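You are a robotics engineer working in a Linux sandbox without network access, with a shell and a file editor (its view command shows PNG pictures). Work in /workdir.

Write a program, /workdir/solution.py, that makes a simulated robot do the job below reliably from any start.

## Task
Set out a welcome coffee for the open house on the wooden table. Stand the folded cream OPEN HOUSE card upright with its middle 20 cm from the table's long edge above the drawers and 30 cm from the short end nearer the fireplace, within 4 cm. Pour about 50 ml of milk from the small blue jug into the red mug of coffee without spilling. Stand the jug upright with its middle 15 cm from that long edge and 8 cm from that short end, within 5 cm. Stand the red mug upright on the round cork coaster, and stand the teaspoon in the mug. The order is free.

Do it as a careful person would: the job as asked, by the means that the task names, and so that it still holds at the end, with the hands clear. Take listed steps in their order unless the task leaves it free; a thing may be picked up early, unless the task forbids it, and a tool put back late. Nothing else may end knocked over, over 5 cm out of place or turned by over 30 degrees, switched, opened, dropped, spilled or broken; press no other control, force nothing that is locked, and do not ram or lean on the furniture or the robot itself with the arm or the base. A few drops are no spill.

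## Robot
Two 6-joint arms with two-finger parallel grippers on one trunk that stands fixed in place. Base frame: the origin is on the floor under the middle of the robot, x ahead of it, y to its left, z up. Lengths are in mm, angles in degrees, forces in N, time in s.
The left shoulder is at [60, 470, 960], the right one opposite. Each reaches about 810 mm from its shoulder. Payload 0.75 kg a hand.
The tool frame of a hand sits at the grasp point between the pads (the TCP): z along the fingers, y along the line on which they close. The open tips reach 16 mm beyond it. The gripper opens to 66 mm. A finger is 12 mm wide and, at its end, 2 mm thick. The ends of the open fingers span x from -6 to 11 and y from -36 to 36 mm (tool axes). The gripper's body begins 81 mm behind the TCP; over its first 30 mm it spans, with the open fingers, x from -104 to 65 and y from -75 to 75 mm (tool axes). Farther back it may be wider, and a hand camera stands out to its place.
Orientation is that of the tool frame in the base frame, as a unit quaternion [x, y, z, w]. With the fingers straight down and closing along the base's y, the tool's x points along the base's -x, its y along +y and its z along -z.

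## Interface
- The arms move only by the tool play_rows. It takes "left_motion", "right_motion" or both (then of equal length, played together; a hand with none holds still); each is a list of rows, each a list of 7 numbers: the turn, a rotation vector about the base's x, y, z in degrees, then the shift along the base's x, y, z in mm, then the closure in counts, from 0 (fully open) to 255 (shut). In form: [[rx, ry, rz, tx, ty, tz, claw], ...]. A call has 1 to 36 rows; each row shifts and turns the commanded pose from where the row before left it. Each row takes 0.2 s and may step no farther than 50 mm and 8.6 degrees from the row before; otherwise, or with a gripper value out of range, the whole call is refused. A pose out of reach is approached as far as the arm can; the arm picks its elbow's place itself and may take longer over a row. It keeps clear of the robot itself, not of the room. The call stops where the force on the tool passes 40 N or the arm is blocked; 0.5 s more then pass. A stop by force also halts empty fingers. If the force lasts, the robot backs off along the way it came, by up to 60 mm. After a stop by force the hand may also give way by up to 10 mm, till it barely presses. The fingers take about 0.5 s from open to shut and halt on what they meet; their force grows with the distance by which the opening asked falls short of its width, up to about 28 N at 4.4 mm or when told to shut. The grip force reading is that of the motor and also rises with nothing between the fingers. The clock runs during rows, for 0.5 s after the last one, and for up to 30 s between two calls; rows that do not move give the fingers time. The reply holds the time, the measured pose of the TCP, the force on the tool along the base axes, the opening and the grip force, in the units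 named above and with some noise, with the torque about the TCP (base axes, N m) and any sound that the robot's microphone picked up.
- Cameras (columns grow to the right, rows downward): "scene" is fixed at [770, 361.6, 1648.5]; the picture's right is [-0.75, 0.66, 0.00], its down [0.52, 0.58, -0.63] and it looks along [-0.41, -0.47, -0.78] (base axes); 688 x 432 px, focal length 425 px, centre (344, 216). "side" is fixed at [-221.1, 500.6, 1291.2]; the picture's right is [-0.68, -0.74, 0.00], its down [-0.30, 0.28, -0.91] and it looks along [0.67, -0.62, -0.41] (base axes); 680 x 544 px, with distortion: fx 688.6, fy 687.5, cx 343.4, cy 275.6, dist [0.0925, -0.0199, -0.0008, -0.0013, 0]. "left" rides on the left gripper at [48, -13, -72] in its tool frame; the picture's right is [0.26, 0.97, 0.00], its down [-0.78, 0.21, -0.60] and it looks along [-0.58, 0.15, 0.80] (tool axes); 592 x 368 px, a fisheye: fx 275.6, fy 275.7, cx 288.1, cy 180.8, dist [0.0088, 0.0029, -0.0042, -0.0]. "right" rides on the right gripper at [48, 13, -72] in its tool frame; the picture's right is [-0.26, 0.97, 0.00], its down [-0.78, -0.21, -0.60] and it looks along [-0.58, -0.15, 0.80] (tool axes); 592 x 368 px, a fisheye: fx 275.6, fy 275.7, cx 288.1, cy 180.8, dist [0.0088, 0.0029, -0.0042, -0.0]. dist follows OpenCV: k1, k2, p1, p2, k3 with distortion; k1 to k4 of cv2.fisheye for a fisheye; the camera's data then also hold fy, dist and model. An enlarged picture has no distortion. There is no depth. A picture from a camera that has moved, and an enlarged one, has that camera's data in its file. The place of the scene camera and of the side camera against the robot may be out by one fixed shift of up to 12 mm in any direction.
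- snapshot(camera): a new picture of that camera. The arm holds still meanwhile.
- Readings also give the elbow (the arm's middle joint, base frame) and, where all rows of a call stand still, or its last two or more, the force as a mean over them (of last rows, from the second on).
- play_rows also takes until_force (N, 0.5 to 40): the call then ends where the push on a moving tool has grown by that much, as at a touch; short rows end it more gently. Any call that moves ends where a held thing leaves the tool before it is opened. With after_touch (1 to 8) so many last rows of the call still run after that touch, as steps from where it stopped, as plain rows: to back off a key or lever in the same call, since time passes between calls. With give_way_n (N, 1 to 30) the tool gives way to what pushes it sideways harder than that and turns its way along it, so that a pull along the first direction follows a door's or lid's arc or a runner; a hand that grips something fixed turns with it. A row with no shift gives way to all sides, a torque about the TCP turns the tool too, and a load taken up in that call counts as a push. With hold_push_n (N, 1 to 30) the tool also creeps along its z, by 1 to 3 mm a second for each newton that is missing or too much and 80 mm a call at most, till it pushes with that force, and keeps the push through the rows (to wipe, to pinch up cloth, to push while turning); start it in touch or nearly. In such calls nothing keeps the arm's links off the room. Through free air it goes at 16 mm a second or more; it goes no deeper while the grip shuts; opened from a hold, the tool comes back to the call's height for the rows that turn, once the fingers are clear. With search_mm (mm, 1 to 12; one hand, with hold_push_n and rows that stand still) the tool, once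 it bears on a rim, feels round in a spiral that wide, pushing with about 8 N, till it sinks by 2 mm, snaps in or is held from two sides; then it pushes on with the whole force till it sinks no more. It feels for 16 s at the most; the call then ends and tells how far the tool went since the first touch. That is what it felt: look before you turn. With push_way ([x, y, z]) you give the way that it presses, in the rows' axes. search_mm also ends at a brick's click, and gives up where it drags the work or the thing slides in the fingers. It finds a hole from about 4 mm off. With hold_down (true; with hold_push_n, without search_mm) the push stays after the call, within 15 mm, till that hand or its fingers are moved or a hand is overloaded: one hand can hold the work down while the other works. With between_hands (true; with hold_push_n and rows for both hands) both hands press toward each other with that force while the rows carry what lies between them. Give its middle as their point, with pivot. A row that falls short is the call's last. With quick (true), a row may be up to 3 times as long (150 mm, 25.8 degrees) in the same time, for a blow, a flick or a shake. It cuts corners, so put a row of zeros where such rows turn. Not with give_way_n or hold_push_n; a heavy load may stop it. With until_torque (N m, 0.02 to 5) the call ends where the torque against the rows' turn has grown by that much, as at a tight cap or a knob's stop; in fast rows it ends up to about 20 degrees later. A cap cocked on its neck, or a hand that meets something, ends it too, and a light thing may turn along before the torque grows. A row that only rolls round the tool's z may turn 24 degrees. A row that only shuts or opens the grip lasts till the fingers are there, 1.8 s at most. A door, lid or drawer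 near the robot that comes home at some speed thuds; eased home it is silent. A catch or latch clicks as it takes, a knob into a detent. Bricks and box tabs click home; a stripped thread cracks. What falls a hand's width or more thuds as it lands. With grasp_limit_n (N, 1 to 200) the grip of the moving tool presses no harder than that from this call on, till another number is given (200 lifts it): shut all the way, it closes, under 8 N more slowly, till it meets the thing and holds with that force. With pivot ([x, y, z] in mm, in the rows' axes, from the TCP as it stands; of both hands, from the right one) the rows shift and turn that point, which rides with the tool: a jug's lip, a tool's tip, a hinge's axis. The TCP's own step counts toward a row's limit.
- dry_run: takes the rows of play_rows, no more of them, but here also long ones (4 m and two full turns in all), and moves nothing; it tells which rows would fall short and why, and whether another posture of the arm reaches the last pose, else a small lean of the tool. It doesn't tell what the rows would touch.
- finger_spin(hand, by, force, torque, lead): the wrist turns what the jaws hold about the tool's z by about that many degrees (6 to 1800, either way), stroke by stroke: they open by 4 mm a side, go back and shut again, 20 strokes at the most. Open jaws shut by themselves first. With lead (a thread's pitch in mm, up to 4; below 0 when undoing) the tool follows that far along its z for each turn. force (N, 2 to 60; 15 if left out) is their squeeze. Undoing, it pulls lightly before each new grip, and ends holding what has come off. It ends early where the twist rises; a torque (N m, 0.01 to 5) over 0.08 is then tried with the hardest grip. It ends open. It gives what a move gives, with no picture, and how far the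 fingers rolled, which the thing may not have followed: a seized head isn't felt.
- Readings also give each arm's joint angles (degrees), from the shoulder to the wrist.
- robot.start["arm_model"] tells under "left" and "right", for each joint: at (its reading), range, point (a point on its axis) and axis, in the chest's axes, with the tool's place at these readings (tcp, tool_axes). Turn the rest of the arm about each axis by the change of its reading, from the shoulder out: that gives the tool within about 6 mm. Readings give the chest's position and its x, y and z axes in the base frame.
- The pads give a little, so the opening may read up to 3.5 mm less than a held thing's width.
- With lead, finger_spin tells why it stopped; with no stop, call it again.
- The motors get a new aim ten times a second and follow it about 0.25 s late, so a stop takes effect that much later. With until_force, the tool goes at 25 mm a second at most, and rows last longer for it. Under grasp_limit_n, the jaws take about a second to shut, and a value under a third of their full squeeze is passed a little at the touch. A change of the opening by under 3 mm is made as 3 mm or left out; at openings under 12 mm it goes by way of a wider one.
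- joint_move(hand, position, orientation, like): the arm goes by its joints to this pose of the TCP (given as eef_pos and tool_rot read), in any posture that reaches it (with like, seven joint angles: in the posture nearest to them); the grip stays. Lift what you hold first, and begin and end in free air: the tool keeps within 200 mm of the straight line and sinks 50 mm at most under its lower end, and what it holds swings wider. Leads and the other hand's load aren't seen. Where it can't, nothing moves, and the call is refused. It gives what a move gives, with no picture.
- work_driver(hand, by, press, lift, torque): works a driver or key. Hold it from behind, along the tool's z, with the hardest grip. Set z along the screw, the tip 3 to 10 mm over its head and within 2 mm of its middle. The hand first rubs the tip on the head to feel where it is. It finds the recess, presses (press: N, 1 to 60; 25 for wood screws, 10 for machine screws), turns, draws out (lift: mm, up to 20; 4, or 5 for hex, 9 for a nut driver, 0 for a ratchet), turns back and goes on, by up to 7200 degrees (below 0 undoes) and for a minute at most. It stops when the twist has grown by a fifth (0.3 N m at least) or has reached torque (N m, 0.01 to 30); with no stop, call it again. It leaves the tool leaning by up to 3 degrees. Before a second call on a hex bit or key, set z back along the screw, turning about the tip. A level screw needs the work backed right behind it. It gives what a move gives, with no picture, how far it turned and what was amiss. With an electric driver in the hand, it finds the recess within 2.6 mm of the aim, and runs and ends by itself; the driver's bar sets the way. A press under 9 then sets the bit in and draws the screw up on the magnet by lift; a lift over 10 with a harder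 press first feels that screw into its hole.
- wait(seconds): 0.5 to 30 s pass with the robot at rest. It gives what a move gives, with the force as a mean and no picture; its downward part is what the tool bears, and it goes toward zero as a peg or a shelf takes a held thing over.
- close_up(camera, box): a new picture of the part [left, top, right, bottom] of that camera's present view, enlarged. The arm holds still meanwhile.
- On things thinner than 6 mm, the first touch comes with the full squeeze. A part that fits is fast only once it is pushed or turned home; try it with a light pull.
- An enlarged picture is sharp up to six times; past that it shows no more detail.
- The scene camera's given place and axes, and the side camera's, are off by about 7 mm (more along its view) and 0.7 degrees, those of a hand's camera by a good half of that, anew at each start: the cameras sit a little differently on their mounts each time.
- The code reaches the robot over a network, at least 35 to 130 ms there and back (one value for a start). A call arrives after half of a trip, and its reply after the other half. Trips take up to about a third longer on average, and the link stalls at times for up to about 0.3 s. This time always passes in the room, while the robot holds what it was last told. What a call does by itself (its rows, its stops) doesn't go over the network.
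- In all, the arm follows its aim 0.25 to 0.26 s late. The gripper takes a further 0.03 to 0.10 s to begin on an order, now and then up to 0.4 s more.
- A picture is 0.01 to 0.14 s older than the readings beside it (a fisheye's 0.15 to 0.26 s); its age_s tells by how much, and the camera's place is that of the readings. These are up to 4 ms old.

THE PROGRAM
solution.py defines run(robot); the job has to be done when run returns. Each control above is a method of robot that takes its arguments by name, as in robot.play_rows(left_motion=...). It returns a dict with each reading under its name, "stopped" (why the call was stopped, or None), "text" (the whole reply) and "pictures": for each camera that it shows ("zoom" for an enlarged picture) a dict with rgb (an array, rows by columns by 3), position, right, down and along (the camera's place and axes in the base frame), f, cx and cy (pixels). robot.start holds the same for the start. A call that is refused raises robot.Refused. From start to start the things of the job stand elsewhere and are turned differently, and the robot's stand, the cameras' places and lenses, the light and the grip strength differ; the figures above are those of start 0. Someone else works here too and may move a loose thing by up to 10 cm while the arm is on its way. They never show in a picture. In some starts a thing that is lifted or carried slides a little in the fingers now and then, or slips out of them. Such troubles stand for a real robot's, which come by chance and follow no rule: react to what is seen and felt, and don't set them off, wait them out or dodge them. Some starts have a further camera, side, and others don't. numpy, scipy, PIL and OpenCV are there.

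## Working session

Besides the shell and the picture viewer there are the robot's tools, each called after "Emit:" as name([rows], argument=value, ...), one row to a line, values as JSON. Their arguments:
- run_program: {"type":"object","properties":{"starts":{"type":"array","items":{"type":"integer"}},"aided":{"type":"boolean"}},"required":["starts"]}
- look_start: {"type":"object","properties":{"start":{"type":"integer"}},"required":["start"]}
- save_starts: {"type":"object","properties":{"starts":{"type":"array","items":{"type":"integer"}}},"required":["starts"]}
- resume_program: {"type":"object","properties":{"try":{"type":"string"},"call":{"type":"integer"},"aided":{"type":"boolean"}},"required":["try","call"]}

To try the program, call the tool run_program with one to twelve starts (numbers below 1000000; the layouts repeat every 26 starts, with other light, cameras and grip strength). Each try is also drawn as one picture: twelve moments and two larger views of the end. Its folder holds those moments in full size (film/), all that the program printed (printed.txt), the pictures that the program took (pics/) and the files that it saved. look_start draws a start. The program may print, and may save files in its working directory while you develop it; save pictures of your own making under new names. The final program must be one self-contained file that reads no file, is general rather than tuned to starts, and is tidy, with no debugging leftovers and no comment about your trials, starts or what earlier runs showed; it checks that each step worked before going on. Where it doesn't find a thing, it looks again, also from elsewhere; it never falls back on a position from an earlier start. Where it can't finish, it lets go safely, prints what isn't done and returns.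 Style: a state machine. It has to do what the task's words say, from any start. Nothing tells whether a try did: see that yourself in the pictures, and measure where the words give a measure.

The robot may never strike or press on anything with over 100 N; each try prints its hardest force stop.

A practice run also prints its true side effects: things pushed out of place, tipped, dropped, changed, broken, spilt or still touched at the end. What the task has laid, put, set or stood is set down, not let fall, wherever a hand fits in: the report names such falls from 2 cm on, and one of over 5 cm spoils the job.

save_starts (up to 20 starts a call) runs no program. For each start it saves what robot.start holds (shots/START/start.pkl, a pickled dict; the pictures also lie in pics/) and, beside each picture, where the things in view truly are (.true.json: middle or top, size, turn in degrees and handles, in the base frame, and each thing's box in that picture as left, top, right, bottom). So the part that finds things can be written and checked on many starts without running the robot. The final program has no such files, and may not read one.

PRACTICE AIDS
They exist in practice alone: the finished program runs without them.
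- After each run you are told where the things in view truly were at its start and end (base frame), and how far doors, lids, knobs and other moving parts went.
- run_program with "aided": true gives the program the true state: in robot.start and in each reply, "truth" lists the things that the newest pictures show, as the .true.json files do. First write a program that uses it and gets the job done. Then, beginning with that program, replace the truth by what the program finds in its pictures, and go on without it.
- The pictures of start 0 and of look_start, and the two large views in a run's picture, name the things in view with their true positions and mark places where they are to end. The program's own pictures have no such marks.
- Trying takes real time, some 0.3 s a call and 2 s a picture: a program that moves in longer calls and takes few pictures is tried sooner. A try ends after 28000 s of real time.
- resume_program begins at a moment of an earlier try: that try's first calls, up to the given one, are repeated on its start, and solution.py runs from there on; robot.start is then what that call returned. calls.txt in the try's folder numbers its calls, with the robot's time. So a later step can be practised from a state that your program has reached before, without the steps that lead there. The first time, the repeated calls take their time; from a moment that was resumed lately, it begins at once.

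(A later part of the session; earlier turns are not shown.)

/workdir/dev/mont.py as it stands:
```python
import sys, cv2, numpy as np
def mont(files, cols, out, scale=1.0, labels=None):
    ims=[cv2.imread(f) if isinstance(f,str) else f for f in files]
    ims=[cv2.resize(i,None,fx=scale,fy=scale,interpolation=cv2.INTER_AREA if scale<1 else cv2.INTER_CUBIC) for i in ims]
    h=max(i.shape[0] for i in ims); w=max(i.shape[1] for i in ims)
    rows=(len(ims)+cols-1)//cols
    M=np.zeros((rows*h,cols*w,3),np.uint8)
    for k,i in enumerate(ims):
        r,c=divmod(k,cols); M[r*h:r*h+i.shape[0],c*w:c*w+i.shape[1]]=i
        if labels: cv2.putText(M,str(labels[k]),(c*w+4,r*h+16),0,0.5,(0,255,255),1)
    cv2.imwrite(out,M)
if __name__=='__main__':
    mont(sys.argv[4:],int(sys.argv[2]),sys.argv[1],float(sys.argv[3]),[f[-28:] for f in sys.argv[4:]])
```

View /workdir/dev/m1.png

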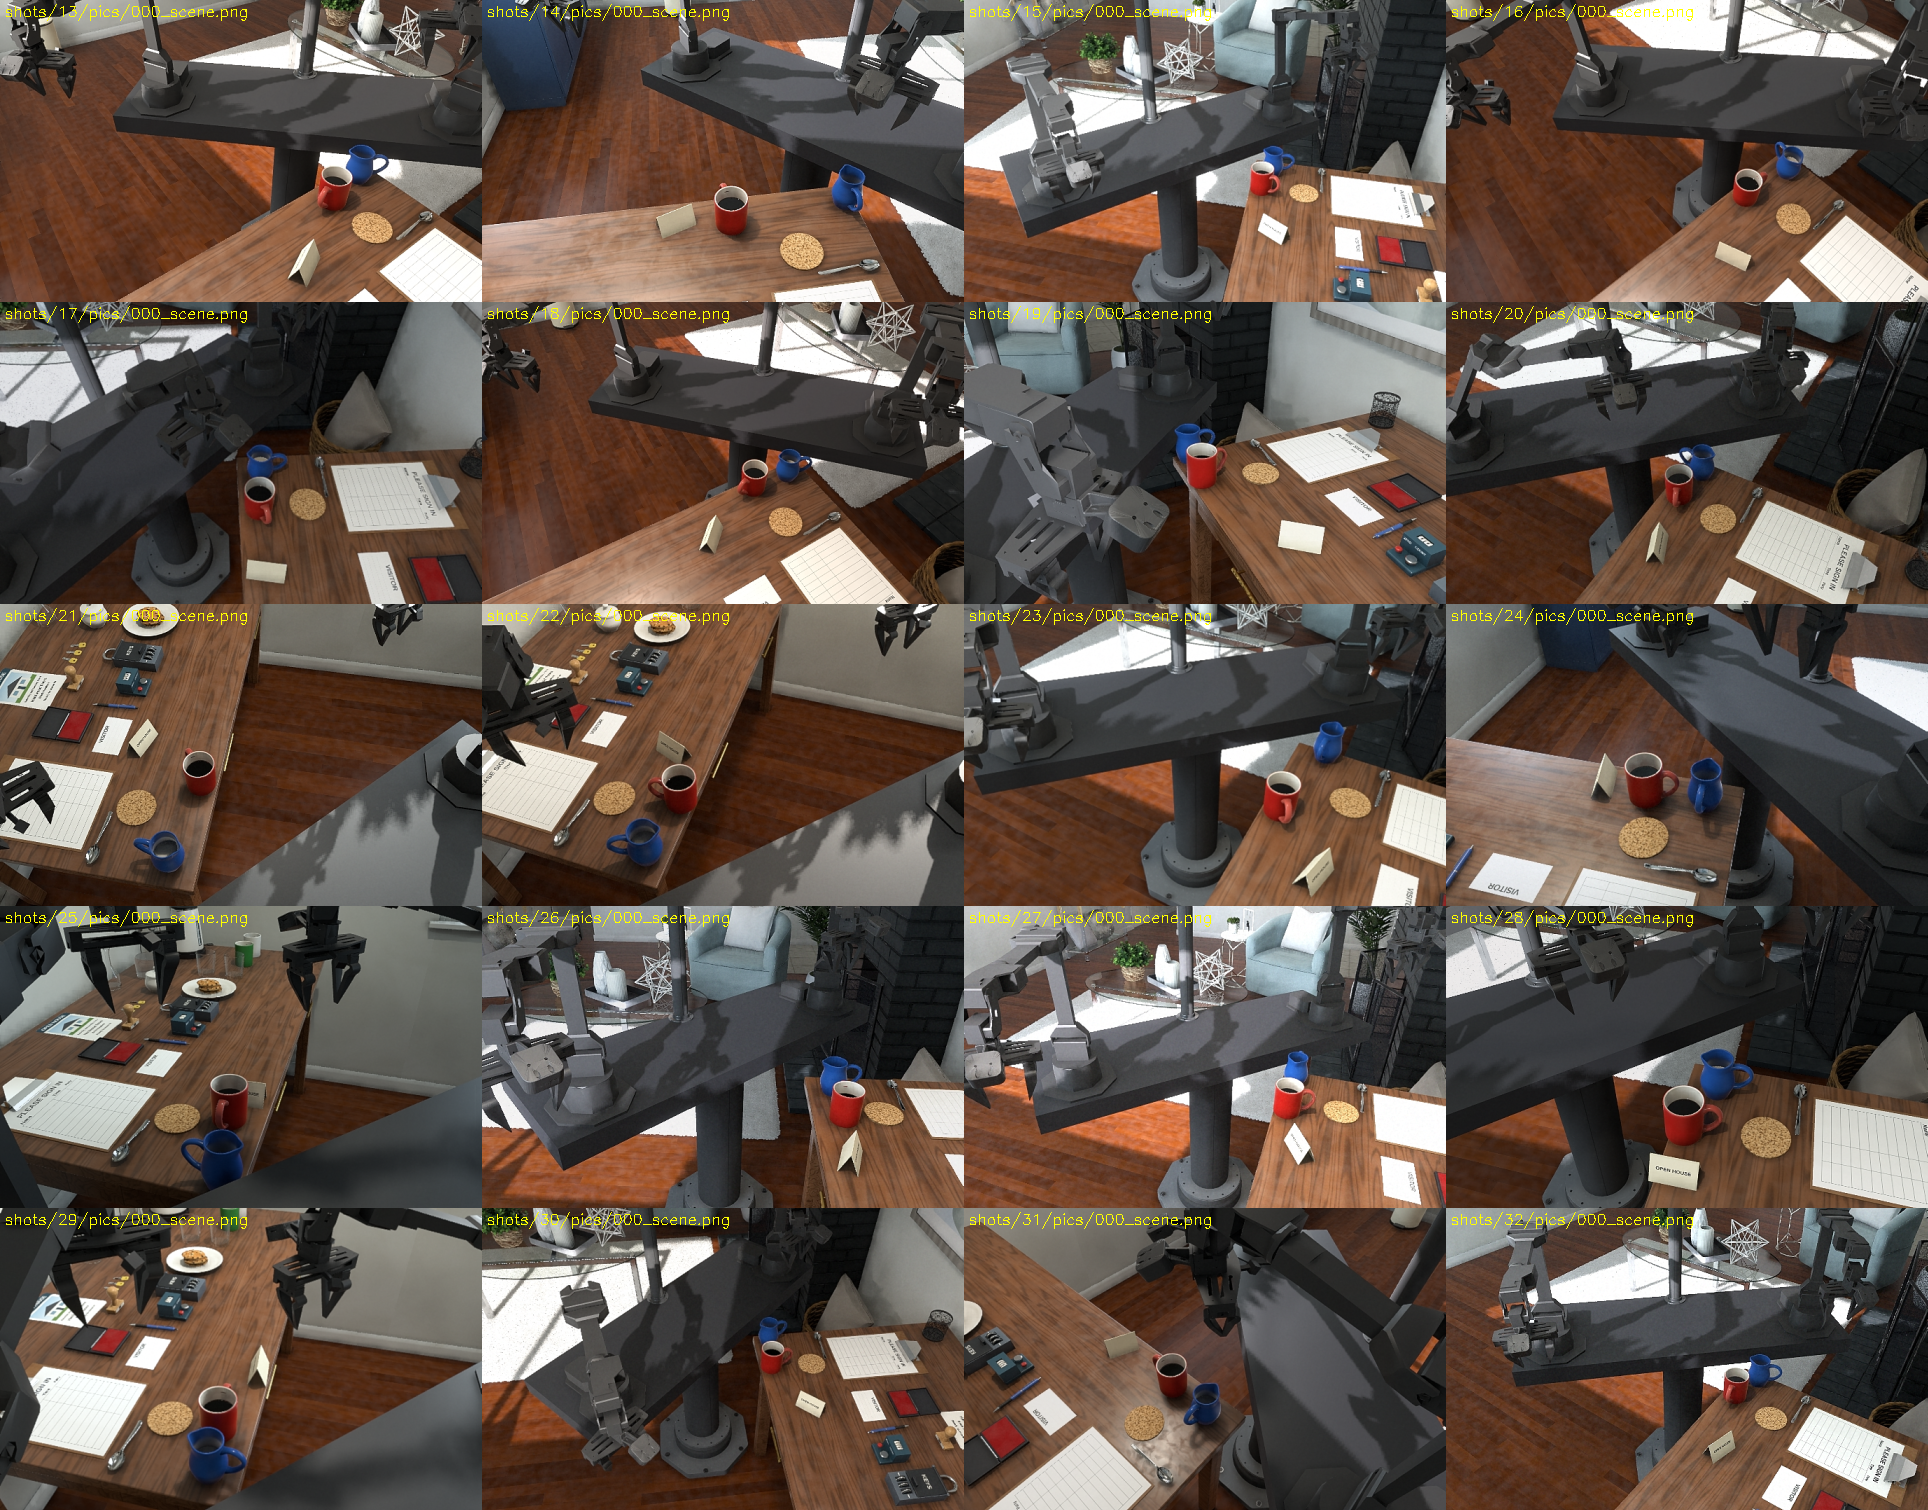

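View /workdir/dev/m2.png

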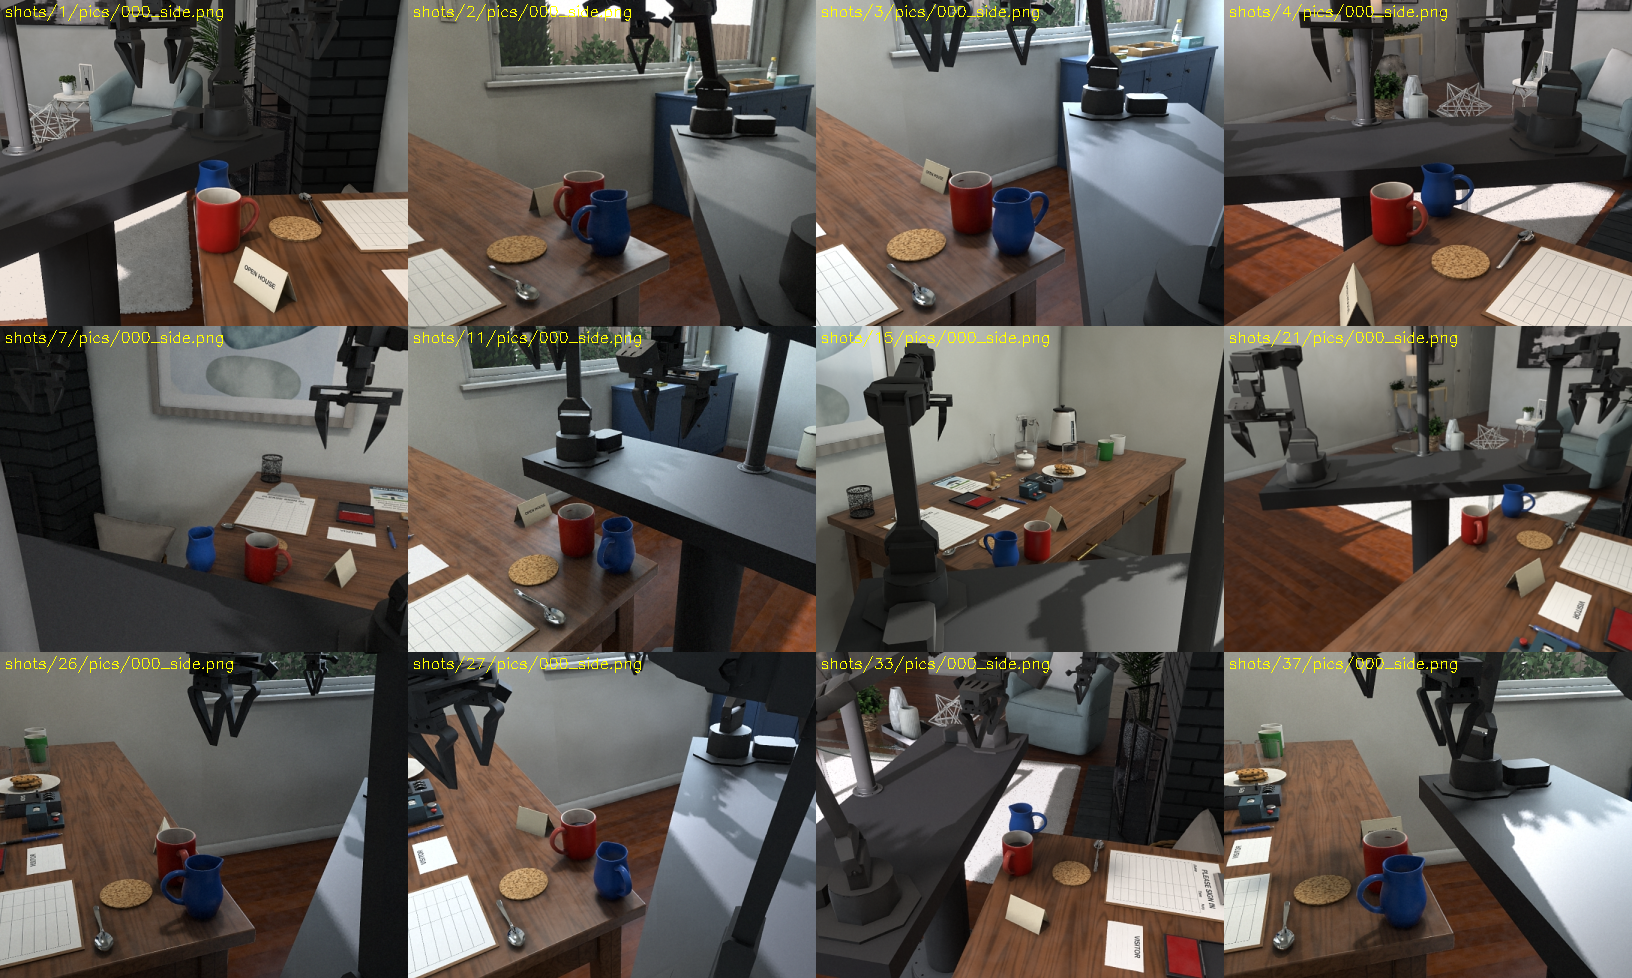

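```bash
cd /workdir; cat > solution.py <<'E'
import numpy as np, time, pickle, os
def run(robot):
    s=robot.start
    print([k for k in s], dir(robot), os.getcwd())
    tr=s['truth']
    print(type(tr), str(tr)[:1500])
    import json
    def boxes(cam):
        p=s['pictures'][cam]
        out={}
        for t in (tr if isinstance(tr,list) else tr.get(cam,[])):
            if 'centre' in t and t['name'] in('milk jug','mug','teaspoon','open house sign'):
                d=np.array(t['centre'])-p['position']
                z=d@p['along']; u=p['cx']+p['f']*(d@p['right'])/z; v=p['cy']+p['f']*(d@p['down'])/z
                r=85*p['f']/z
                out[t['name']]=[int(u-r),int(v-r),int(u+r),int(v+r)]
        return out
    for cam in ('scene','side'):
        for n,b in boxes(cam).items():
            t0=time.time()
            try:
                r=robot.close_up(camera=cam,box=b)
                z=r['pictures']['zoom']
                print(cam,n,b,z['rgb'].shape,{k:v for k,v in z.items() if k!='rgb'},time.time()-t0, r.get('t'))
            except robot.Refused as e: print('refused',e)
    t0=time.time()
    r=robot.play_rows(left_motion=[[0,0,0,0,0,10,0]]*3)
    print(time.time()-t0, list(r), list(r['pictures']), r['text'])
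    r=robot.dry_run(left_motion=[[0,0,0,600,0,0,0]])
    print(r)
    r=robot.snapshot(camera='left'); print(list(r), r['text'])
    r=robot.wait(seconds=0.5); print(list(r), r['text'])
E
```

```text
(no output)
```

Emit:
run_program(starts=[2], aided=true)

```text
start 2: the program ran to its end; ended at 4 s after 12 calls; force stops 0; side effects: none; picture: runs/003_start2/film.png
truly, at the start (base frame, mm): open house sign middle [468.0, 35.0, 788.0], turned 46.0 degrees; milk jug middle [345.0, 232.0, 810.0], turned 45.0 degrees; mug middle [401.0, 114.0, 807.0], turned 52.0 degrees; coaster top [488.0, 233.0, 766.0], turned 45.0 degrees; teaspoon middle [467.0, 339.0, 767.0], turned 135.0 degrees; coffee mug top [390.0, 100.0, 767.0], turned 52.0 degrees; coaster middle [488.0, 233.0, 763.0], turned 45.0 degrees
truly, at the end (base frame, mm): open house sign middle [468.0, 35.0, 788.0], turned 46.0 degrees; milk jug middle [345.0, 232.0, 810.0], turned 45.0 degrees; mug middle [401.0, 114.0, 807.0], turned 52.0 degrees; coaster top [488.0, 233.0, 766.0], turned 45.0 degrees; teaspoon middle [467.0, 339.0, 767.0], turned 135.0 degrees; coffee mug top [390.0, 100.0, 767.0], turned 52.0 degrees; coaster middle [488.0, 233.0, 763.0], turned 45.0 degrees
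0 mm and 0.0 degrees; no clear posture reaches the last pose from here)', 'left hand would fall short': 'row 1 (row 1: joint 5 at its end (1 is at the shoulder); short by 498.0 mm and 0.0 degrees; no clear posture reaches the last pose from here)', 'truth': [{'name': 'open house sign', 'centre': [468.0, 35.0, 788.0], 'size': [90.0, 46.0, 55.0], 'yaw': 46.0, 'tilt': 0, 'foot_top_z': [760.0, 815.0], 'handles': [[468.0, 35.0, 808.0]]}, {'name': 'milk jug', 'centre': [345.0, 232.0, 810.0], 'size': [115.0, 75.0, 100.0], 'yaw': 45.0, 'tilt': 0, 'foot_top_z': [760.0, 860.0], 'handles': [[383.0, 270.0, 824.0]]}, {'name': 'mug', 'centre': [401.0, 114.0, 807.0], 'size': [116.0, 78.0, 95.0], 'yaw': 52.0, 'tilt': 0, 'foot_top_z': [760.0, 855.0], 'handles': [[435.0, 156.0, 815.0]]}, {'name': 'coaster', 'top': [488.0, 233.0, 766.0], 'size': [80.0, 80.0], 'yaw': 45.0}, {'name': 'teaspoon', 'centre': [467.0, 339.0, 767.0], 'size': [140.0, 29.0, 14.0], 'yaw': 135.0, 'tilt': 0, 'foot_top_z': [760.0, 774.0], 'handles': [[481.0, 326.0, 767.0]]}, {'name': 'coffee mug', 'top': [390.0, 100.0, 767.0], 'size': [51.0, 51.0], 'yaw': 52.0}, {'name': 'coaster', 'centre': [488.0, 233.0, 763.0], 'size': [100.0, 100.0, 6.0], 'yaw': 45.0, 'tilt': 0, 'foot_top_z': [760.0, 766.0]}], 'pictures': {}}
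['stopped', 'text', 'taken', 'truth', 'pictures'] taken
['stopped', 'text', 't', 'left_eef_pos', 'left_tool_rot', 'left_ft_force', 'left_mean force', 'left_ft_torque', 'left_width', 'left_finger_force', 'left_joint angles', 'left_elbow', 'right_eef_pos', 'right_tool_rot', 'right_ft_force', 'right_mean force', 'right_ft_torque', 'right_width', 'right_finger_force', 'right_joint angles', 'right_elbow', 'chest position', 'chest axes', 'truth', 'pictures'] t: 3.5
left_eef_pos: [300.7, 290.4, 1204.2]
left_tool_rot: [0.001, 1.0, 0.0, 0.001]
left_ft_force: [-7.5, 6.8, -12.7]
left_mean force: [-8.54, 7.37, -13.09]
left_ft_torque: [-0.14, -0.28, 0.01]
left_width: 65.9
left_finger_force: 0.2
left_joint angles: [36.7, -4.6, 0.0, 66.8, 0.0, 117.8, 36.6]
left_elbow: [88.2, 448.9, 1263.9]
right_eef_pos: [289.6, -20.9, 1059.3]
right_tool_rot: [0.0, 1.0, -0.006, -0.003]
right_ft_force: [7.1, 13.1, 8.1]
right_mean force: [6.69, 13.0, 8.76]
right_ft_torque: [-0.34, 0.25, 0.02]
right_width: 65.9
right_finger_force: 0.1
right_joint angles: [62.9, 34.6, 0.0, 38.8, 0.0, 107.3, 62.8]
right_elbow: [159.9, -275.0, 1173.0]
chest position: [-0.0, -0.0, 960.0]
chest axes: [[1.0, 0.0, 0.0], [0.0, 1.0, 0.0], [0.0, 0.0, 1.0]]
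```

```bash
cd /workdir; ls -R runs/003_start2 | head -70; cat runs/003_start2/calls.txt; cut -c1-700 runs/003_start2/printed.txt | head -16
```

```text
runs/003_start2:
calls.txt
film
film.png
pics
printed.txt
solution.py

runs/003_start2/film:
00_0s.png
01_0s.png
02_0s.png
03_0s.png
04_0s.png
05_0s.png
06_4s.png
07_4s.png
08_4s.png
09_4s.png
10_4s.png
11_4s.png

runs/003_start2/pics:
000_left.json
000_left.png
000_right.json
000_right.png
000_scene.json
000_scene.png
000_side.json
000_side.png
001_zoom.json
001_zoom.png
002_zoom.json
002_zoom.png
003_zoom.json
003_zoom.png
004_zoom.json
004_zoom.png
005_zoom.json
005_zoom.png
006_zoom.json
006_zoom.png
007_zoom.json
007_zoom.png
010_left.json
010_left.png
1 0.1 s close_up
2 0.3 s close_up
3 0.4 s close_up
4 0.5 s close_up
5 0.6 s close_up
6 0.8 s close_up
7 0.9 s close_up
8 2.2 s play_rows
9 2.3 s dry_run
10 2.4 s snapshot
11 3.5 s wait
['stopped', 'text', 't', 'left_eef_pos', 'left_tool_rot', 'left_ft_force', 'left_ft_torque', 'left_width', 'left_finger_force', 'left_joint angles', 'left_elbow', 'right_eef_pos', 'right_tool_rot', 'right_ft_force', 'right_ft_torque', 'right_width', 'right_finger_force', 'right_joint angles', 'right_elbow', 'chest position', 'chest axes', 'truth', 'pictures', 'arm_model'] ['Refused', '__class__', '__delattr__', '__dict__', '__dir__', '__doc__', '__eq__', '__firstlineno__', '__format__', '__ge__', '__getattr__', '__getattribute__', '__getstate__', '__gt__', '__hash__', '__init__', '__init_subclass__', '__le__', '__lt__', '__module__', '__ne__', '__new__', '__reduce__', '__reduce_ex__', '__rep
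<class 'list'> [{'name': 'open house sign', 'centre': [468.0, 35.0, 788.0], 'size': [90.0, 46.0, 55.0], 'yaw': 46.0, 'tilt': 0, 'foot_top_z': [760.0, 815.0], 'handles': [[468.0, 35.0, 808.0]]}, {'name': 'milk jug', 'centre': [345.0, 232.0, 810.0], 'size': [115.0, 75.0, 100.0], 'yaw': 45.0, 'tilt': 0, 'foot_top_z': [760.0, 860.0], 'handles': [[383.0, 270.0, 824.0]]}, {'name': 'mug', 'centre': [401.0, 114.0, 807.0], 'size': [116.0, 78.0, 95.0], 'yaw': 52.0, 'tilt': 0, 'foot_top_z': [760.0, 855.0], 'handles': [[435.0, 156.0, 815.0]]}, {'name': 'coaster', 'top': [488.0, 233.0, 766.0], 'size': [80.0, 80.0], 'yaw': 45.0}, {'name': 'teaspoon', 'centre': [467.0, 339.0, 767.0], 'size': [140.0, 29.0, 
scene open house sign [219, 291, 332, 405] (432, 688, 3) {'position': array([ 865.6,   49.3, 1534.7]), 'right': array([0.2202, 0.9755, 0.    ]), 'down': array([ 0.7369, -0.1664, -0.6552]), 'along': array([-0.6391,  0.1443, -0.7555]), 'f': 2065.4, 'cx': 603.6, 'cy': -284.2, 'age_s': 0.117} 0.7604725360870361 None
scene milk jug [331, 201, 433, 303] (432, 688, 3) {'position': array([ 865.6,   49.3, 1534.7]), 'right': array([0.2202, 0.9755, 0.    ]), 'down': array([ 0.7369, -0.1664, -0.6552]), 'along': array([-0.6391,  0.1443, -0.7555]), 'f': 2308.3, 'cx': 183.1, 'cy': 63.5, 'age_s': 0.113} 0.6469972133636475 None
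scene mug [264, 240, 373, 348] (432, 688, 3) {'position': array([ 865.6,   49.3, 1534.7]), 'right': array([0.2202, 0.9755, 0.    ]), 'down': array([ 0.7369, -0.1664, -0.6552]), 'along': array([-0.6391,  0.1443, -0.7555]), 'f': 2180.1, 'cx': 446.0, 'cy': -96.0, 'age_s': 0.1} 0.5264654159545898 None
scene teaspoon [412, 263, 517, 368] (432, 688, 3) {'position': array([ 865.6,   49.3, 1534.7]), 'right': array([0.2202, 0.9755, 0.    ]), 'down': array([ 0.7369, -0.1664, -0.6552]), 'along': array([-0.6391,  0.1443, -0.7555]), 'f': 2242.4, 'cx': -151.8, 'cy': -193.4, 'age_s': 0.096} 0.5738675594329834 None
side open house sign [178, 256, 310, 389] (545, 680, 3) {'position': array([ 288.4,  887.6, 1093.3]), 'right': array([-0.9982, -0.0605,  0.    ]), 'down': array([-0.0163,  0.2698, -0.9628]), 'along': array([ 0.0582, -0.961 , -0.2703]), 'f': 2907.5, 'cx': 745.5, 'cy': 80.3, 'age_s': 0.11} 0.7364344596862793 None
side milk jug [241, 285, 411, 455] (545, 680, 3) {'position': array([ 288.4,  887.6, 1093.3]), 'right': array([-0.9982, -0.0605,  0.    ]), 'down': array([-0.0163,  0.2698, -0.9628]), 'along': array([ 0.0582, -0.961 , -0.2703]), 'f': 2282.7, 'cx': 395.6, 'cy': -30.3, 'age_s': 0.107} 0.8244588375091553 None
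side mug [214, 258, 360, 404] (545, 680, 3) {'position': array([ 288.4,  887.6, 1093.3]), 'right': array([-0.9982, -0.0605,  0.    ]), 'down': array([-0.0163,  0.2698, -0.9628]), 'along': array([ 0.0582, -0.961 , -0.2703]), 'f': 2649.8, 'cx': 549.8, 'cy': 65.7, 'age_s': 0.103} 0.7708542346954346 None
refused 556 is not a number from 0 to 544
2.044788122177124 ['stopped', 'text', 't', 'left_eef_pos', 'left_tool_rot', 'left_ft_force', 'left_ft_torque', 'left_width', 'left_finger_force', 'left_joint angles', 'left_elbow', 'right_eef_pos', 'right_tool_rot', 'right_ft_force', 'right_ft_torque', 'right_width', 'right_finger_force', 'right_joint angles', 'right_elbow', "left joints allow a turn about the tool's z of", 'chest position', 'chest axes', 'truth', 'pictures'] [] t: 2.2
left_eef_pos: [300.7, 290.6, 1203.8]
left_tool_rot: [0.001, 1.0, 0.0, 0.0]
left_ft_force: [-7.8, 7.4, -13.9]
left_ft_torque: [-0.15, -0.28, 0.0]
left_width: 65.9
```

```bash
cd /workdir; python3 dev/mont.py dev/m1.png 3 0.8 runs/003_start2/pics/00{1,2,3,4,6,7}_zoom.png
```

```text
(no output)
```

View /workdir/dev/m1.png

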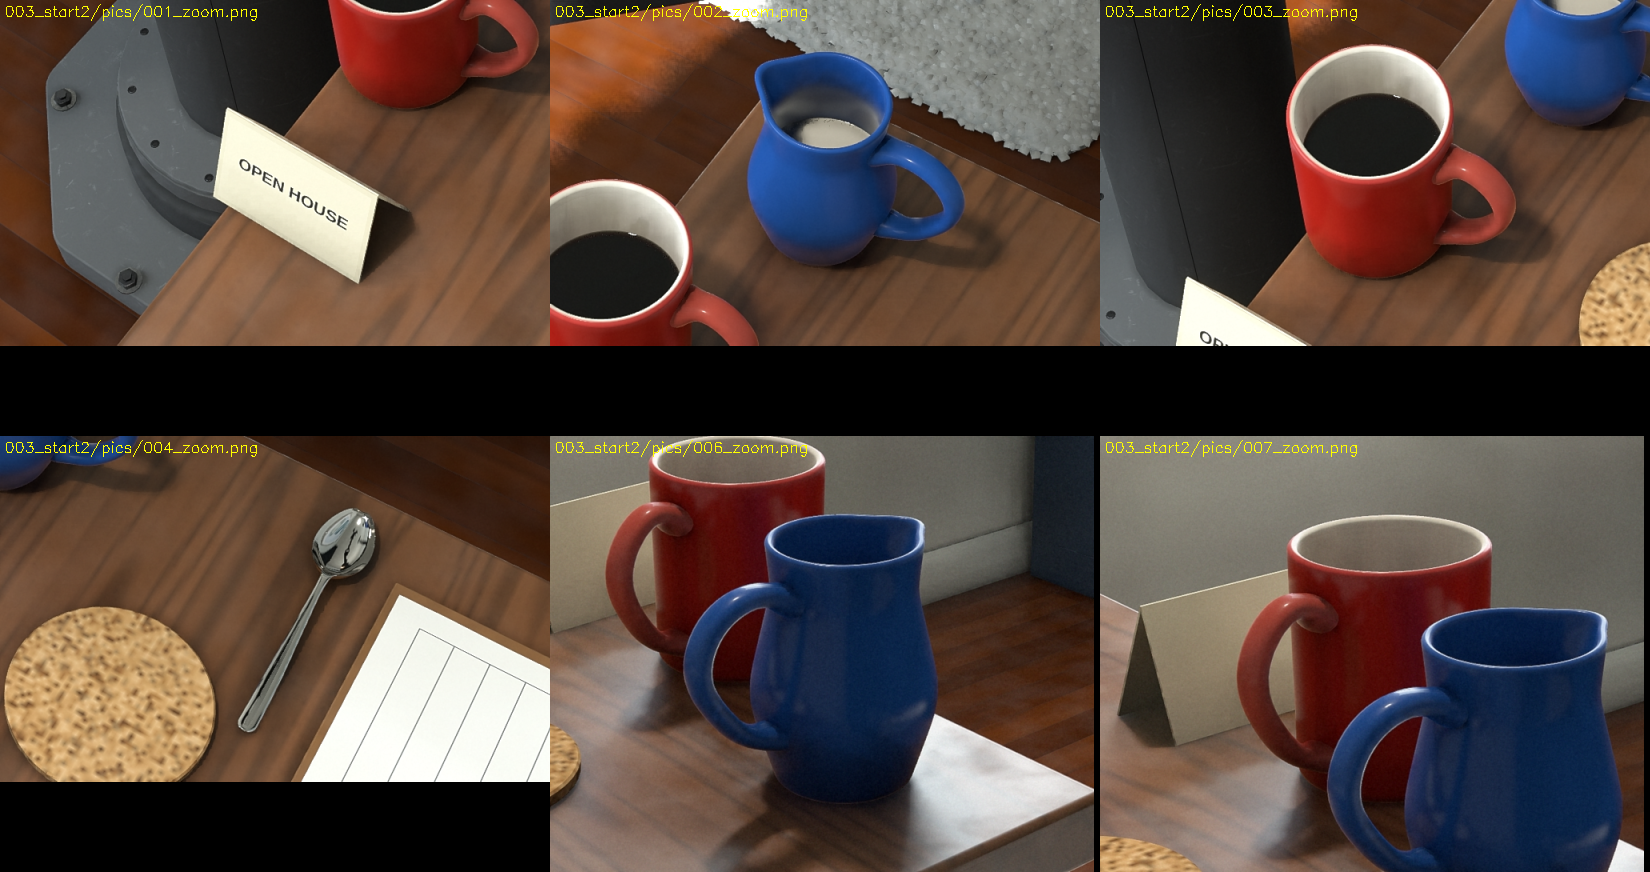

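```bash
cd /workdir; cat > dev/base.py <<'E'
import math
import cv2
import numpy as np
from scipy.spatial.transform import Rotation

UP = np.array([0.0, 0.0, 1.0])
def unit(v):
    v = np.asarray(v, float)
    return v / np.maximum(np.linalg.norm(v, axis=-1, keepdims=True), 1e-9)
def rot(vec_deg):
    return cv2.Rodrigues(np.radians(np.asarray(vec_deg, float)))[0]
def rotvec(R):
    return np.degrees(Rotation.from_matrix(R).as_rotvec())
def pose(R, p):
    T = np.eye(4); T[:3, :3] = R; T[:3, 3] = p
    return T
def inv(T):
    return pose(T[:3, :3].T, -T[:3, :3].T @ T[:3, 3])
def apply(T, pts):
    return np.asarray(pts, float) @ T[:3, :3].T + T[:3, 3]
def heading(deg):
    return np.array([math.cos(math.radians(deg)), math.sin(math.radians(deg)), 0.0])
def Rx(a): return rot([a,0,0])
def Ry(a): return rot([0,a,0])
def Rz(a): return rot([0,0,a])
def tool_axes(z, x_hint):
    z = unit(z); x = unit(np.asarray(x_hint,float) - z * (z @ x_hint))
    return np.column_stack([x, np.cross(z, x), z])

class Cam:
    def __init__(s, p):
        s.T = pose(np.column_stack([p['right'], p['down'], p['along']]), p['position'])
        u,_,v=np.linalg.svd(s.T[:3,:3]); s.T[:3,:3]=u@v
        s.f = np.array([p['f'], p.get('fy', p['f'])]); s.c = np.array([p['cx'], p['cy']])
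        s.model = p.get('model'); s.dist = np.array(p.get('dist', []), float); s.rgb = p.get('rgb')
    def project(s, pts, T=None):
        T = s.T if T is None else T
        q = (np.asarray(pts,float) - T[:3, 3]) @ T[:3, :3]
        if s.model == 'fisheye':
            r = np.maximum(np.hypot(q[..., 0], q[..., 1]), 1e-9); th = np.arctan2(r, q[..., 2]); t2 = th * th; k = s.dist
            xy = q[..., :2] * (th * (1 + t2 * (k[0] + t2 * (k[1] + t2 * (k[2] + t2 * k[3])))) / r)[..., None]
        else:
            xy = q[..., :2] / np.maximum(q[..., 2:], 1e-3)
            if s.model:
                k1, k2, p1, p2, k3 = s.dist; x, y = xy[..., 0], xy[..., 1]; r2 = np.minimum(x * x + y * y,1.0)
                g = 1 + r2 * (k1 + r2 * (k2 + r2 * k3))
                xy = np.stack([x * g + 2 * p1 * x * y + p2 * (r2 + 2 * x * x), y * g + p1 * (r2 + 2 * y * y) + 2 * p2 * x * y], -1)
        return xy * s.f + s.c
    def rays(s, px):
        px=np.asarray(px,float); xy=(px-s.c)/s.f
        if s.model=='fisheye':
            td=np.maximum(np.linalg.norm(xy,axis=-1),1e-9); th=td.copy(); k=s.dist
            for _ in range(6):
                t2=th*th; th=td/(1 + t2 * (k[0] + t2 * (k[1] + t2 * (k[2] + t2 * k[3]))))
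            d=np.concatenate([xy*(np.sin(th)/td)[...,None],np.cos(th)[...,None]],-1)
        else:
            if s.model:
                xy=cv2.undistortPoints(xy.reshape(-1,1,2),np.eye(3),s.dist).reshape(xy.shape)
            d=unit(np.concatenate([xy,np.ones_like(xy[...,:1])],-1))
        return d@s.T[:3,:3].T
    def onplane(s,px,z):
        d=s.rays(px); return s.T[:3,3]+d*((z-s.T[2,3])/d[...,2])[...,None]

LO=np.array([-175,-104,2,-175,-105,-175.]); HI=np.array([175,70,178,175,126,175.])
SH={'left':np.array([60,470,960.]),'right':np.array([60,-470,960.])}
SG={'left':np.array([-1,1,1,-1,1,-1.]),'right':np.ones(6)}
FLANGE=np.array([[0,0,1],[0,1,0],[-1,0,0.]])
def fk(h,q,all=False):
    a=np.asarray(q,float)*SG[h]
    R1=Rz(a[0]); R2=R1@Ry(a[1]); el=SH[h]+R2@[59.5,0,300]
    R3=R2@Ry(a[2]-90); w=el+R3@[300,0,0]
    R4=R3@Rx(a[3]); R5=R4@Ry(a[4]); R6=R5@Rx(a[5])
    T=pose(R6@FLANGE,w+R6@[199.7,0,0])
    if all: return T,[SH[h],SH[h],el,w,w,w],[R1[:,2],R2[:,1],R3[:,1],R4[:,0],R5[:,1],R6[:,0]]
    return T
def ik(h,T):
    R6=T[:3,:3]@FLANGE.T; w=T[:3,3]-199.7*R6[:,0]-SH[h]
    az=math.degrees(math.atan2(w[1],w[0])); r=math.hypot(w[0],w[1]); d=math.hypot(r,w[2]); L=math.hypot(59.5,300); off=math.degrees(math.atan2(59.5,300))
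    c=(d*d-L*L-300**2)/(2*L*300)
    if abs(c)>1: return []
    b=math.acos(c); up=math.atan2(r,w[2])-math.atan2(300*math.sin(b),L+300*math.cos(b))
    q2=math.degrees(up)-off; q3=math.degrees(b)+off
    M=(Rz(az)@Ry(q2+q3-90)).T@R6
    out=[]
    for s in(1,-1):
        q5=s*math.degrees(math.acos(np.clip(M[0,0],-1,1)))
        q4=math.degrees(math.atan2(s*M[1,0],-s*M[2,0])); q6=math.degrees(math.atan2(s*M[0,1],s*M[0,2]))
        q=np.array([az,q2,q3,q4,q5,q6])*SG[h]
        if (q>LO).all() and (q<HI).all(): out.append(q)
    return out
def readq(r,h): return np.array(r[h+'_joint angles'])[[0,1,3,4,5,6]]
def readT(r,h): return pose(Rotation.from_quat(r[h+'_tool_rot']).as_matrix(), r[h+'_eef_pos'])
E
cat > dev/t1.py <<'E'
import sys; sys.path.insert(0,'dev')
from base import *
import pickle
for i in (0,1,2,7):
    s=pickle.load(open(f'shots/{i}/start.pkl','rb'))
    for h in('left','right'):
        q=readq(s,h); T=fk(h,q); Tr=readT(s,h)
        print(i,h,np.round(T[:3,3]-Tr[:3,3],1),np.round(rotvec(T[:3,:3]@Tr[:3,:3].T),2),q,[np.round(x,1) for x in ik(h,Tr)][:1])
        C=Cam(s['pictures'][h]); X=inv(Tr)@C.T; print('    cam',np.round(X[:3,3],1),np.round(X[:3,2],3),np.round(X[:3,0],3),C.f,C.c,C.dist,C.rgb.shape)
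sizes=set()
for i in range(40):
    s=pickle.load(open(f'shots/{i}/start.pkl','rb'))
    sizes.add(tuple((k,p['rgb'].shape,p.get('model')) for k,p in s['pictures'].items())+(tuple(np.round((inv(readT(s,'left'))@Cam(s['pictures']['left']).T)[:3,3])),s['pictures']['left']['f']))
print(sizes)
E
python3 dev/t1.py
```

```text
0 left [-0.2  0.4 -0. ] [0.1  0.09 0.01] [38.9  0.6 89.   0.  91.1 38.8] [array([38.9,  0.6, 89. ,  0. , 91. , 38.8])]
    cam [ 48.6 -12.6 -72.7] [-0.576  0.154  0.803] [ 0.257  0.966 -0.   ] [275.6 275.7] [288.1 180.8] [ 0.0088  0.0029 -0.0042 -0.    ] (368, 592, 3)
0 right [-0.1  0.2  0.2] [ 0.07 -0.   -0.  ] [-33.6   2.6  83.7   0.   95.9 -33.6] [array([-33.6,   2.6,  83.7,  -0.1,  95.8, -33.6])]
    cam [ 49.3  13.  -71.9] [-0.577 -0.152  0.802] [-0.256  0.967 -0.   ] [275.6 275.7] [288.1 180.8] [ 0.0088  0.0029 -0.0042 -0.    ] (368, 592, 3)
1 left [-0.2 -0.4  0.4] [-0.05 -0.05  0.01] [22.8 -0.3 85.9  0.1 94.8 22.7] [array([22.7, -0.3, 85.9,  0.1, 94.8, 22.6])]
    cam [ 48.7 -12.7 -72.5] [-0.577  0.155  0.802] [ 0.257  0.966 -0.001] [275.6 275.7] [288.1 180.8] [ 0.0088  0.0029 -0.0042 -0.    ] (368, 592, 3)
1 right [-0.  -0.1  0.6] [-0.01 -0.06 -0.01] [ 63.8  44.9  19.8   0.  116.2  63.7] [array([6.38e+01, 4.48e+01, 2.01e+01, 1.00e-01, 1.16e+02, 6.37e+01])]
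    cam [ 49.3  12.9 -72. ] [-0.579 -0.152  0.801] [-0.256  0.967 -0.001] [275.6 275.7] [288.1 180.8] [ 0.0088  0.0029 -0.0042 -0.    ] (368, 592, 3)
2 left [-0.1 -0.3 -0.1] [0.01 0.02 0.01] [ 36.7  -6.7  75.5   0.  111.8  36.6] [array([ 36.6,  -6.7,  75.5,  -0. , 111.8,  36.5])]
    cam [ 48.  -13.3 -72.4] [-0.577  0.155  0.802] [ 0.258  0.966 -0.001] [275.6 275.7] [288.1 180.8] [ 0.0088  0.0029 -0.0042 -0.    ] (368, 592, 3)
2 right [0.1 0.  0.2] [ 0.06 -0.02  0.1 ] [ 62.9  34.6  38.6   0.  107.5  62.8] [array([ 62.9,  34.6,  38.6,  -0. , 107.6,  62.9])]
    cam [ 47.9  13.5 -71.8] [-0.578 -0.15   0.802] [-0.254  0.967 -0.002] [275.6 275.7] [288.1 180.8] [ 0.0088  0.0029 -0.0042 -0.    ] (368, 592, 3)
7 left [-0.2  0.2  0.4] [0.   0.03 0.  ] [ 0.  -3.3 84.4  0.  99.5  0. ] [array([ 0. , -3.3, 84.5,  0. , 99.4,  0. ])]
    cam [ 48.  -12.5 -72.8] [-0.577  0.155  0.802] [ 0.257  0.966 -0.002] [275.6 275.7] [288.1 180.8] [ 0.0088  0.0029 -0.0042 -0.    ] (368, 592, 3)
7 right [ 0.1 -0.1  0.4] [ 0.01 -0.08 -0.03] [ 30.2 -17.   97.5  -0.1 100.   30.1] [array([ 30.2, -17. ,  97.5,  -0.1, 100. ,  30.1])]
    cam [ 47.8  13.7 -71.9] [-0.578 -0.151  0.802] [-0.256  0.967 -0.002] [275.6 275.7] [288.1 180.8] [ 0.0088  0.0029 -0.0042 -0.    ] (368, 592, 3)
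{(('scene', (432, 688, 3), None), ('right', (368, 592, 3), 'fisheye'), ('left', (368, 592, 3), 'fisheye'), ('side', (544, 680, 3), 'radial'), (np.float64(47.0), np.float64(-12.0), np.float64(-70.0)), 275.6), (('scene', (432, 688, 3), None), ('right', (368, 592, 3), 'fisheye'), ('left', (368, 592, 3), 'fisheye'), ('side', (544, 680, 3), 'radial'), (np.float64(48.0), np.float64(-12.0), np.float64(-72.0)), 275.6), (('scene', (432, 688, 3), None), ('right', (368, 592, 3), 'fisheye'), ('left', (368, 592, 3), 'fisheye'), ('side', (544, 680, 3), 'radial'), (np.float64(49.0), np.float64(-13.0), np.float64(-73.0)), 275.6), (('scene', (432, 688, 3), None), ('right', (368, 592, 3), 'fisheye'), ('left', (368, 592, 3), 'fisheye'), ('side', (544, 680, 3), 'radial'), (np.float64(48.0), np.float64(-13.0), np.float64(-72.0)), 275.6), (('scene', (432, 688, 3), None), ('right', (368, 592, 3), 'fisheye'), ('left', (368, 592, 3), 'fisheye'), ('side', (544, 680, 3), 'radial'), (np.float64(48.0), np.float64(-13.0), np.float64(-73.0)), 275.6), (('scene', (432, 688, 3), None), ('right', (368, 592, 3), 'fisheye'), ('left', (368, 592, 3), 'fisheye'), ('side', (544, 680, 3), 'radial'), (np.float64(49.0), np.float64(-13.0), np.float64(-72.0)), 275.6), (('scene', (432, 688, 3), None), ('right', (368, 592, 3), 'fisheye'), ('left', (368, 592, 3), 'fisheye'), ('side', (544, 680, 3), 'radial'), (np.float64(48.0), np.float64(-12.0), np.float64(-73.0)), 275.6)}
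```

```bash
cd /workdir; cat > dev/exp_common.py <<'E'
import pickle, time
np.set_printoptions(precision=1, suppress=True, linewidth=200)
class Rig:
    def __init__(s, robot):
        s.r=robot; s.last=robot.start; s.cmd={h:readT(s.last,h) for h in('left','right')}; s.claw={'left':0,'right':0}; s.n=0; s.log=[]
        s.truth=robot.start.get('truth')
    def thing(s,name):
        return [t for t in s.truth if t['name']==name and 'centre' in t][0]
    def rows(s,h,poses,claw=None,step=35,turn=6,still=0):
        out=[]; A=s.cmd[h]
        if claw is not None: s.claw[h]=claw
        for B in poses:
            w=rotvec(B[:3,:3]@A[:3,:3].T); d=B[:3,3]-A[:3,3]
            n=max(1,math.ceil(np.linalg.norm(d)/step),math.ceil(np.linalg.norm(w)/turn))
            out+=[[*map(float,w/n),*map(float,d/n),s.claw[h]]]*n; A=B
        s.cmd[h]=A
        return out+[[0,0,0,0,0,0,s.claw[h]]]*still
    def go(s,h,poses,claw=None,step=35,turn=6,still=0,say=True,**kw):
        if isinstance(poses,np.ndarray): poses=[poses]
        rows=s.rows(h,poses,claw,step,turn,still)
        for i in range(0,len(rows),36):
            s.last=s.r.play_rows(**{h+'_motion':rows[i:i+36]},**kw)
            if s.last['stopped']: print('STOPPED',s.last['stopped']); break
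        if 'truth' in s.last: s.truth=s.last['truth']
        T=readT(s.last,h); C=s.cmd[h]
        if say: print(f"t={s.last['t']} {h} cmd",C[:3,3],'err',T[:3,3]-C[:3,3],rotvec(T[:3,:3]@C[:3,:3].T),'F',s.last[h+'_ft_force'],'w',s.last[h+'_width'],s.last[h+'_finger_force'],'q',readq(s.last,h))
        return s.last
    def snap(s,cam,box=None,tag=''):
        r=s.r.snapshot(camera=cam) if box is None else s.r.close_up(camera=cam,box=[int(b) for b in box])
        p=r['pictures'][cam if box is None else 'zoom']
        if 'truth' in r: s.truth=r['truth']
        s.log.append(dict(cam=cam,box=box,pic=p,read={k:v for k,v in s.last.items() if k not in('pictures','truth','text')},truth=r.get('truth'),tag=tag))
        return p
    def zoom(s,cam,pt,rad,tag='',pic=None):
        C=Cam(pic or s.r.start['pictures'][cam]); u=C.project(pt); rr=rad*C.f[0]/np.linalg.norm(np.array(pt)-C.T[:3,3]); H,W=C.rgb.shape[:2]
        b=[max(0,u[0]-rr),max(0,u[1]-rr),min(W,u[0]+rr),min(H,u[1]+rr)]
        if b[2]-b[0]<20 or b[3]-b[1]<20: return None
        return s.snap(cam,b,tag)
    def save(s): pickle.dump(s.log,open('log.pkl','wb'))
E
cat > dev/e1.py <<'E'
def run(robot):
    g=Rig(robot); h='left'
    for n in('milk jug','mug'):
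        for cam in('side','scene'): g.zoom(cam,g.thing(n)['centre'],75,n)
    co=np.array(g.thing('coaster')['centre'])
    def P(p,tilt,az,roll):
        R=Rz(az)@Ry(-tilt)@np.diag([-1.,1,-1])@Rz(roll); return pose(R,p)
    az=-40
    for p,t,a,r in [(co+[-50,-50,250],0,az,0),(co+[-50,-50,150],0,az,0),(co+[-50,-50,150],-25,az,0),(co+[-50,-50,150],0,az,90),(co+[-50,-50,150],0,az,-90),(co+[-50,-50,150],30,az,0),(co+[-50,-50,150],0,az,0),(co+[-50,-50,250],0,az,0)]:
        g.go(h,P(p,t,a,r),still=2); g.snap(h)
        g.go(h,[],still=3)
        if r or t==30:
            for cam in('side','scene'): g.zoom(cam,p+[0,0,40],110,'grip')
    g.go(h,[],claw=255,still=5); g.snap(h)
    g.go(h,[],claw=128,still=5); g.snap(h)
    g.save()
E
cat dev/base.py dev/exp_common.py dev/e1.py > solution.py
```

```text
(no output)
```

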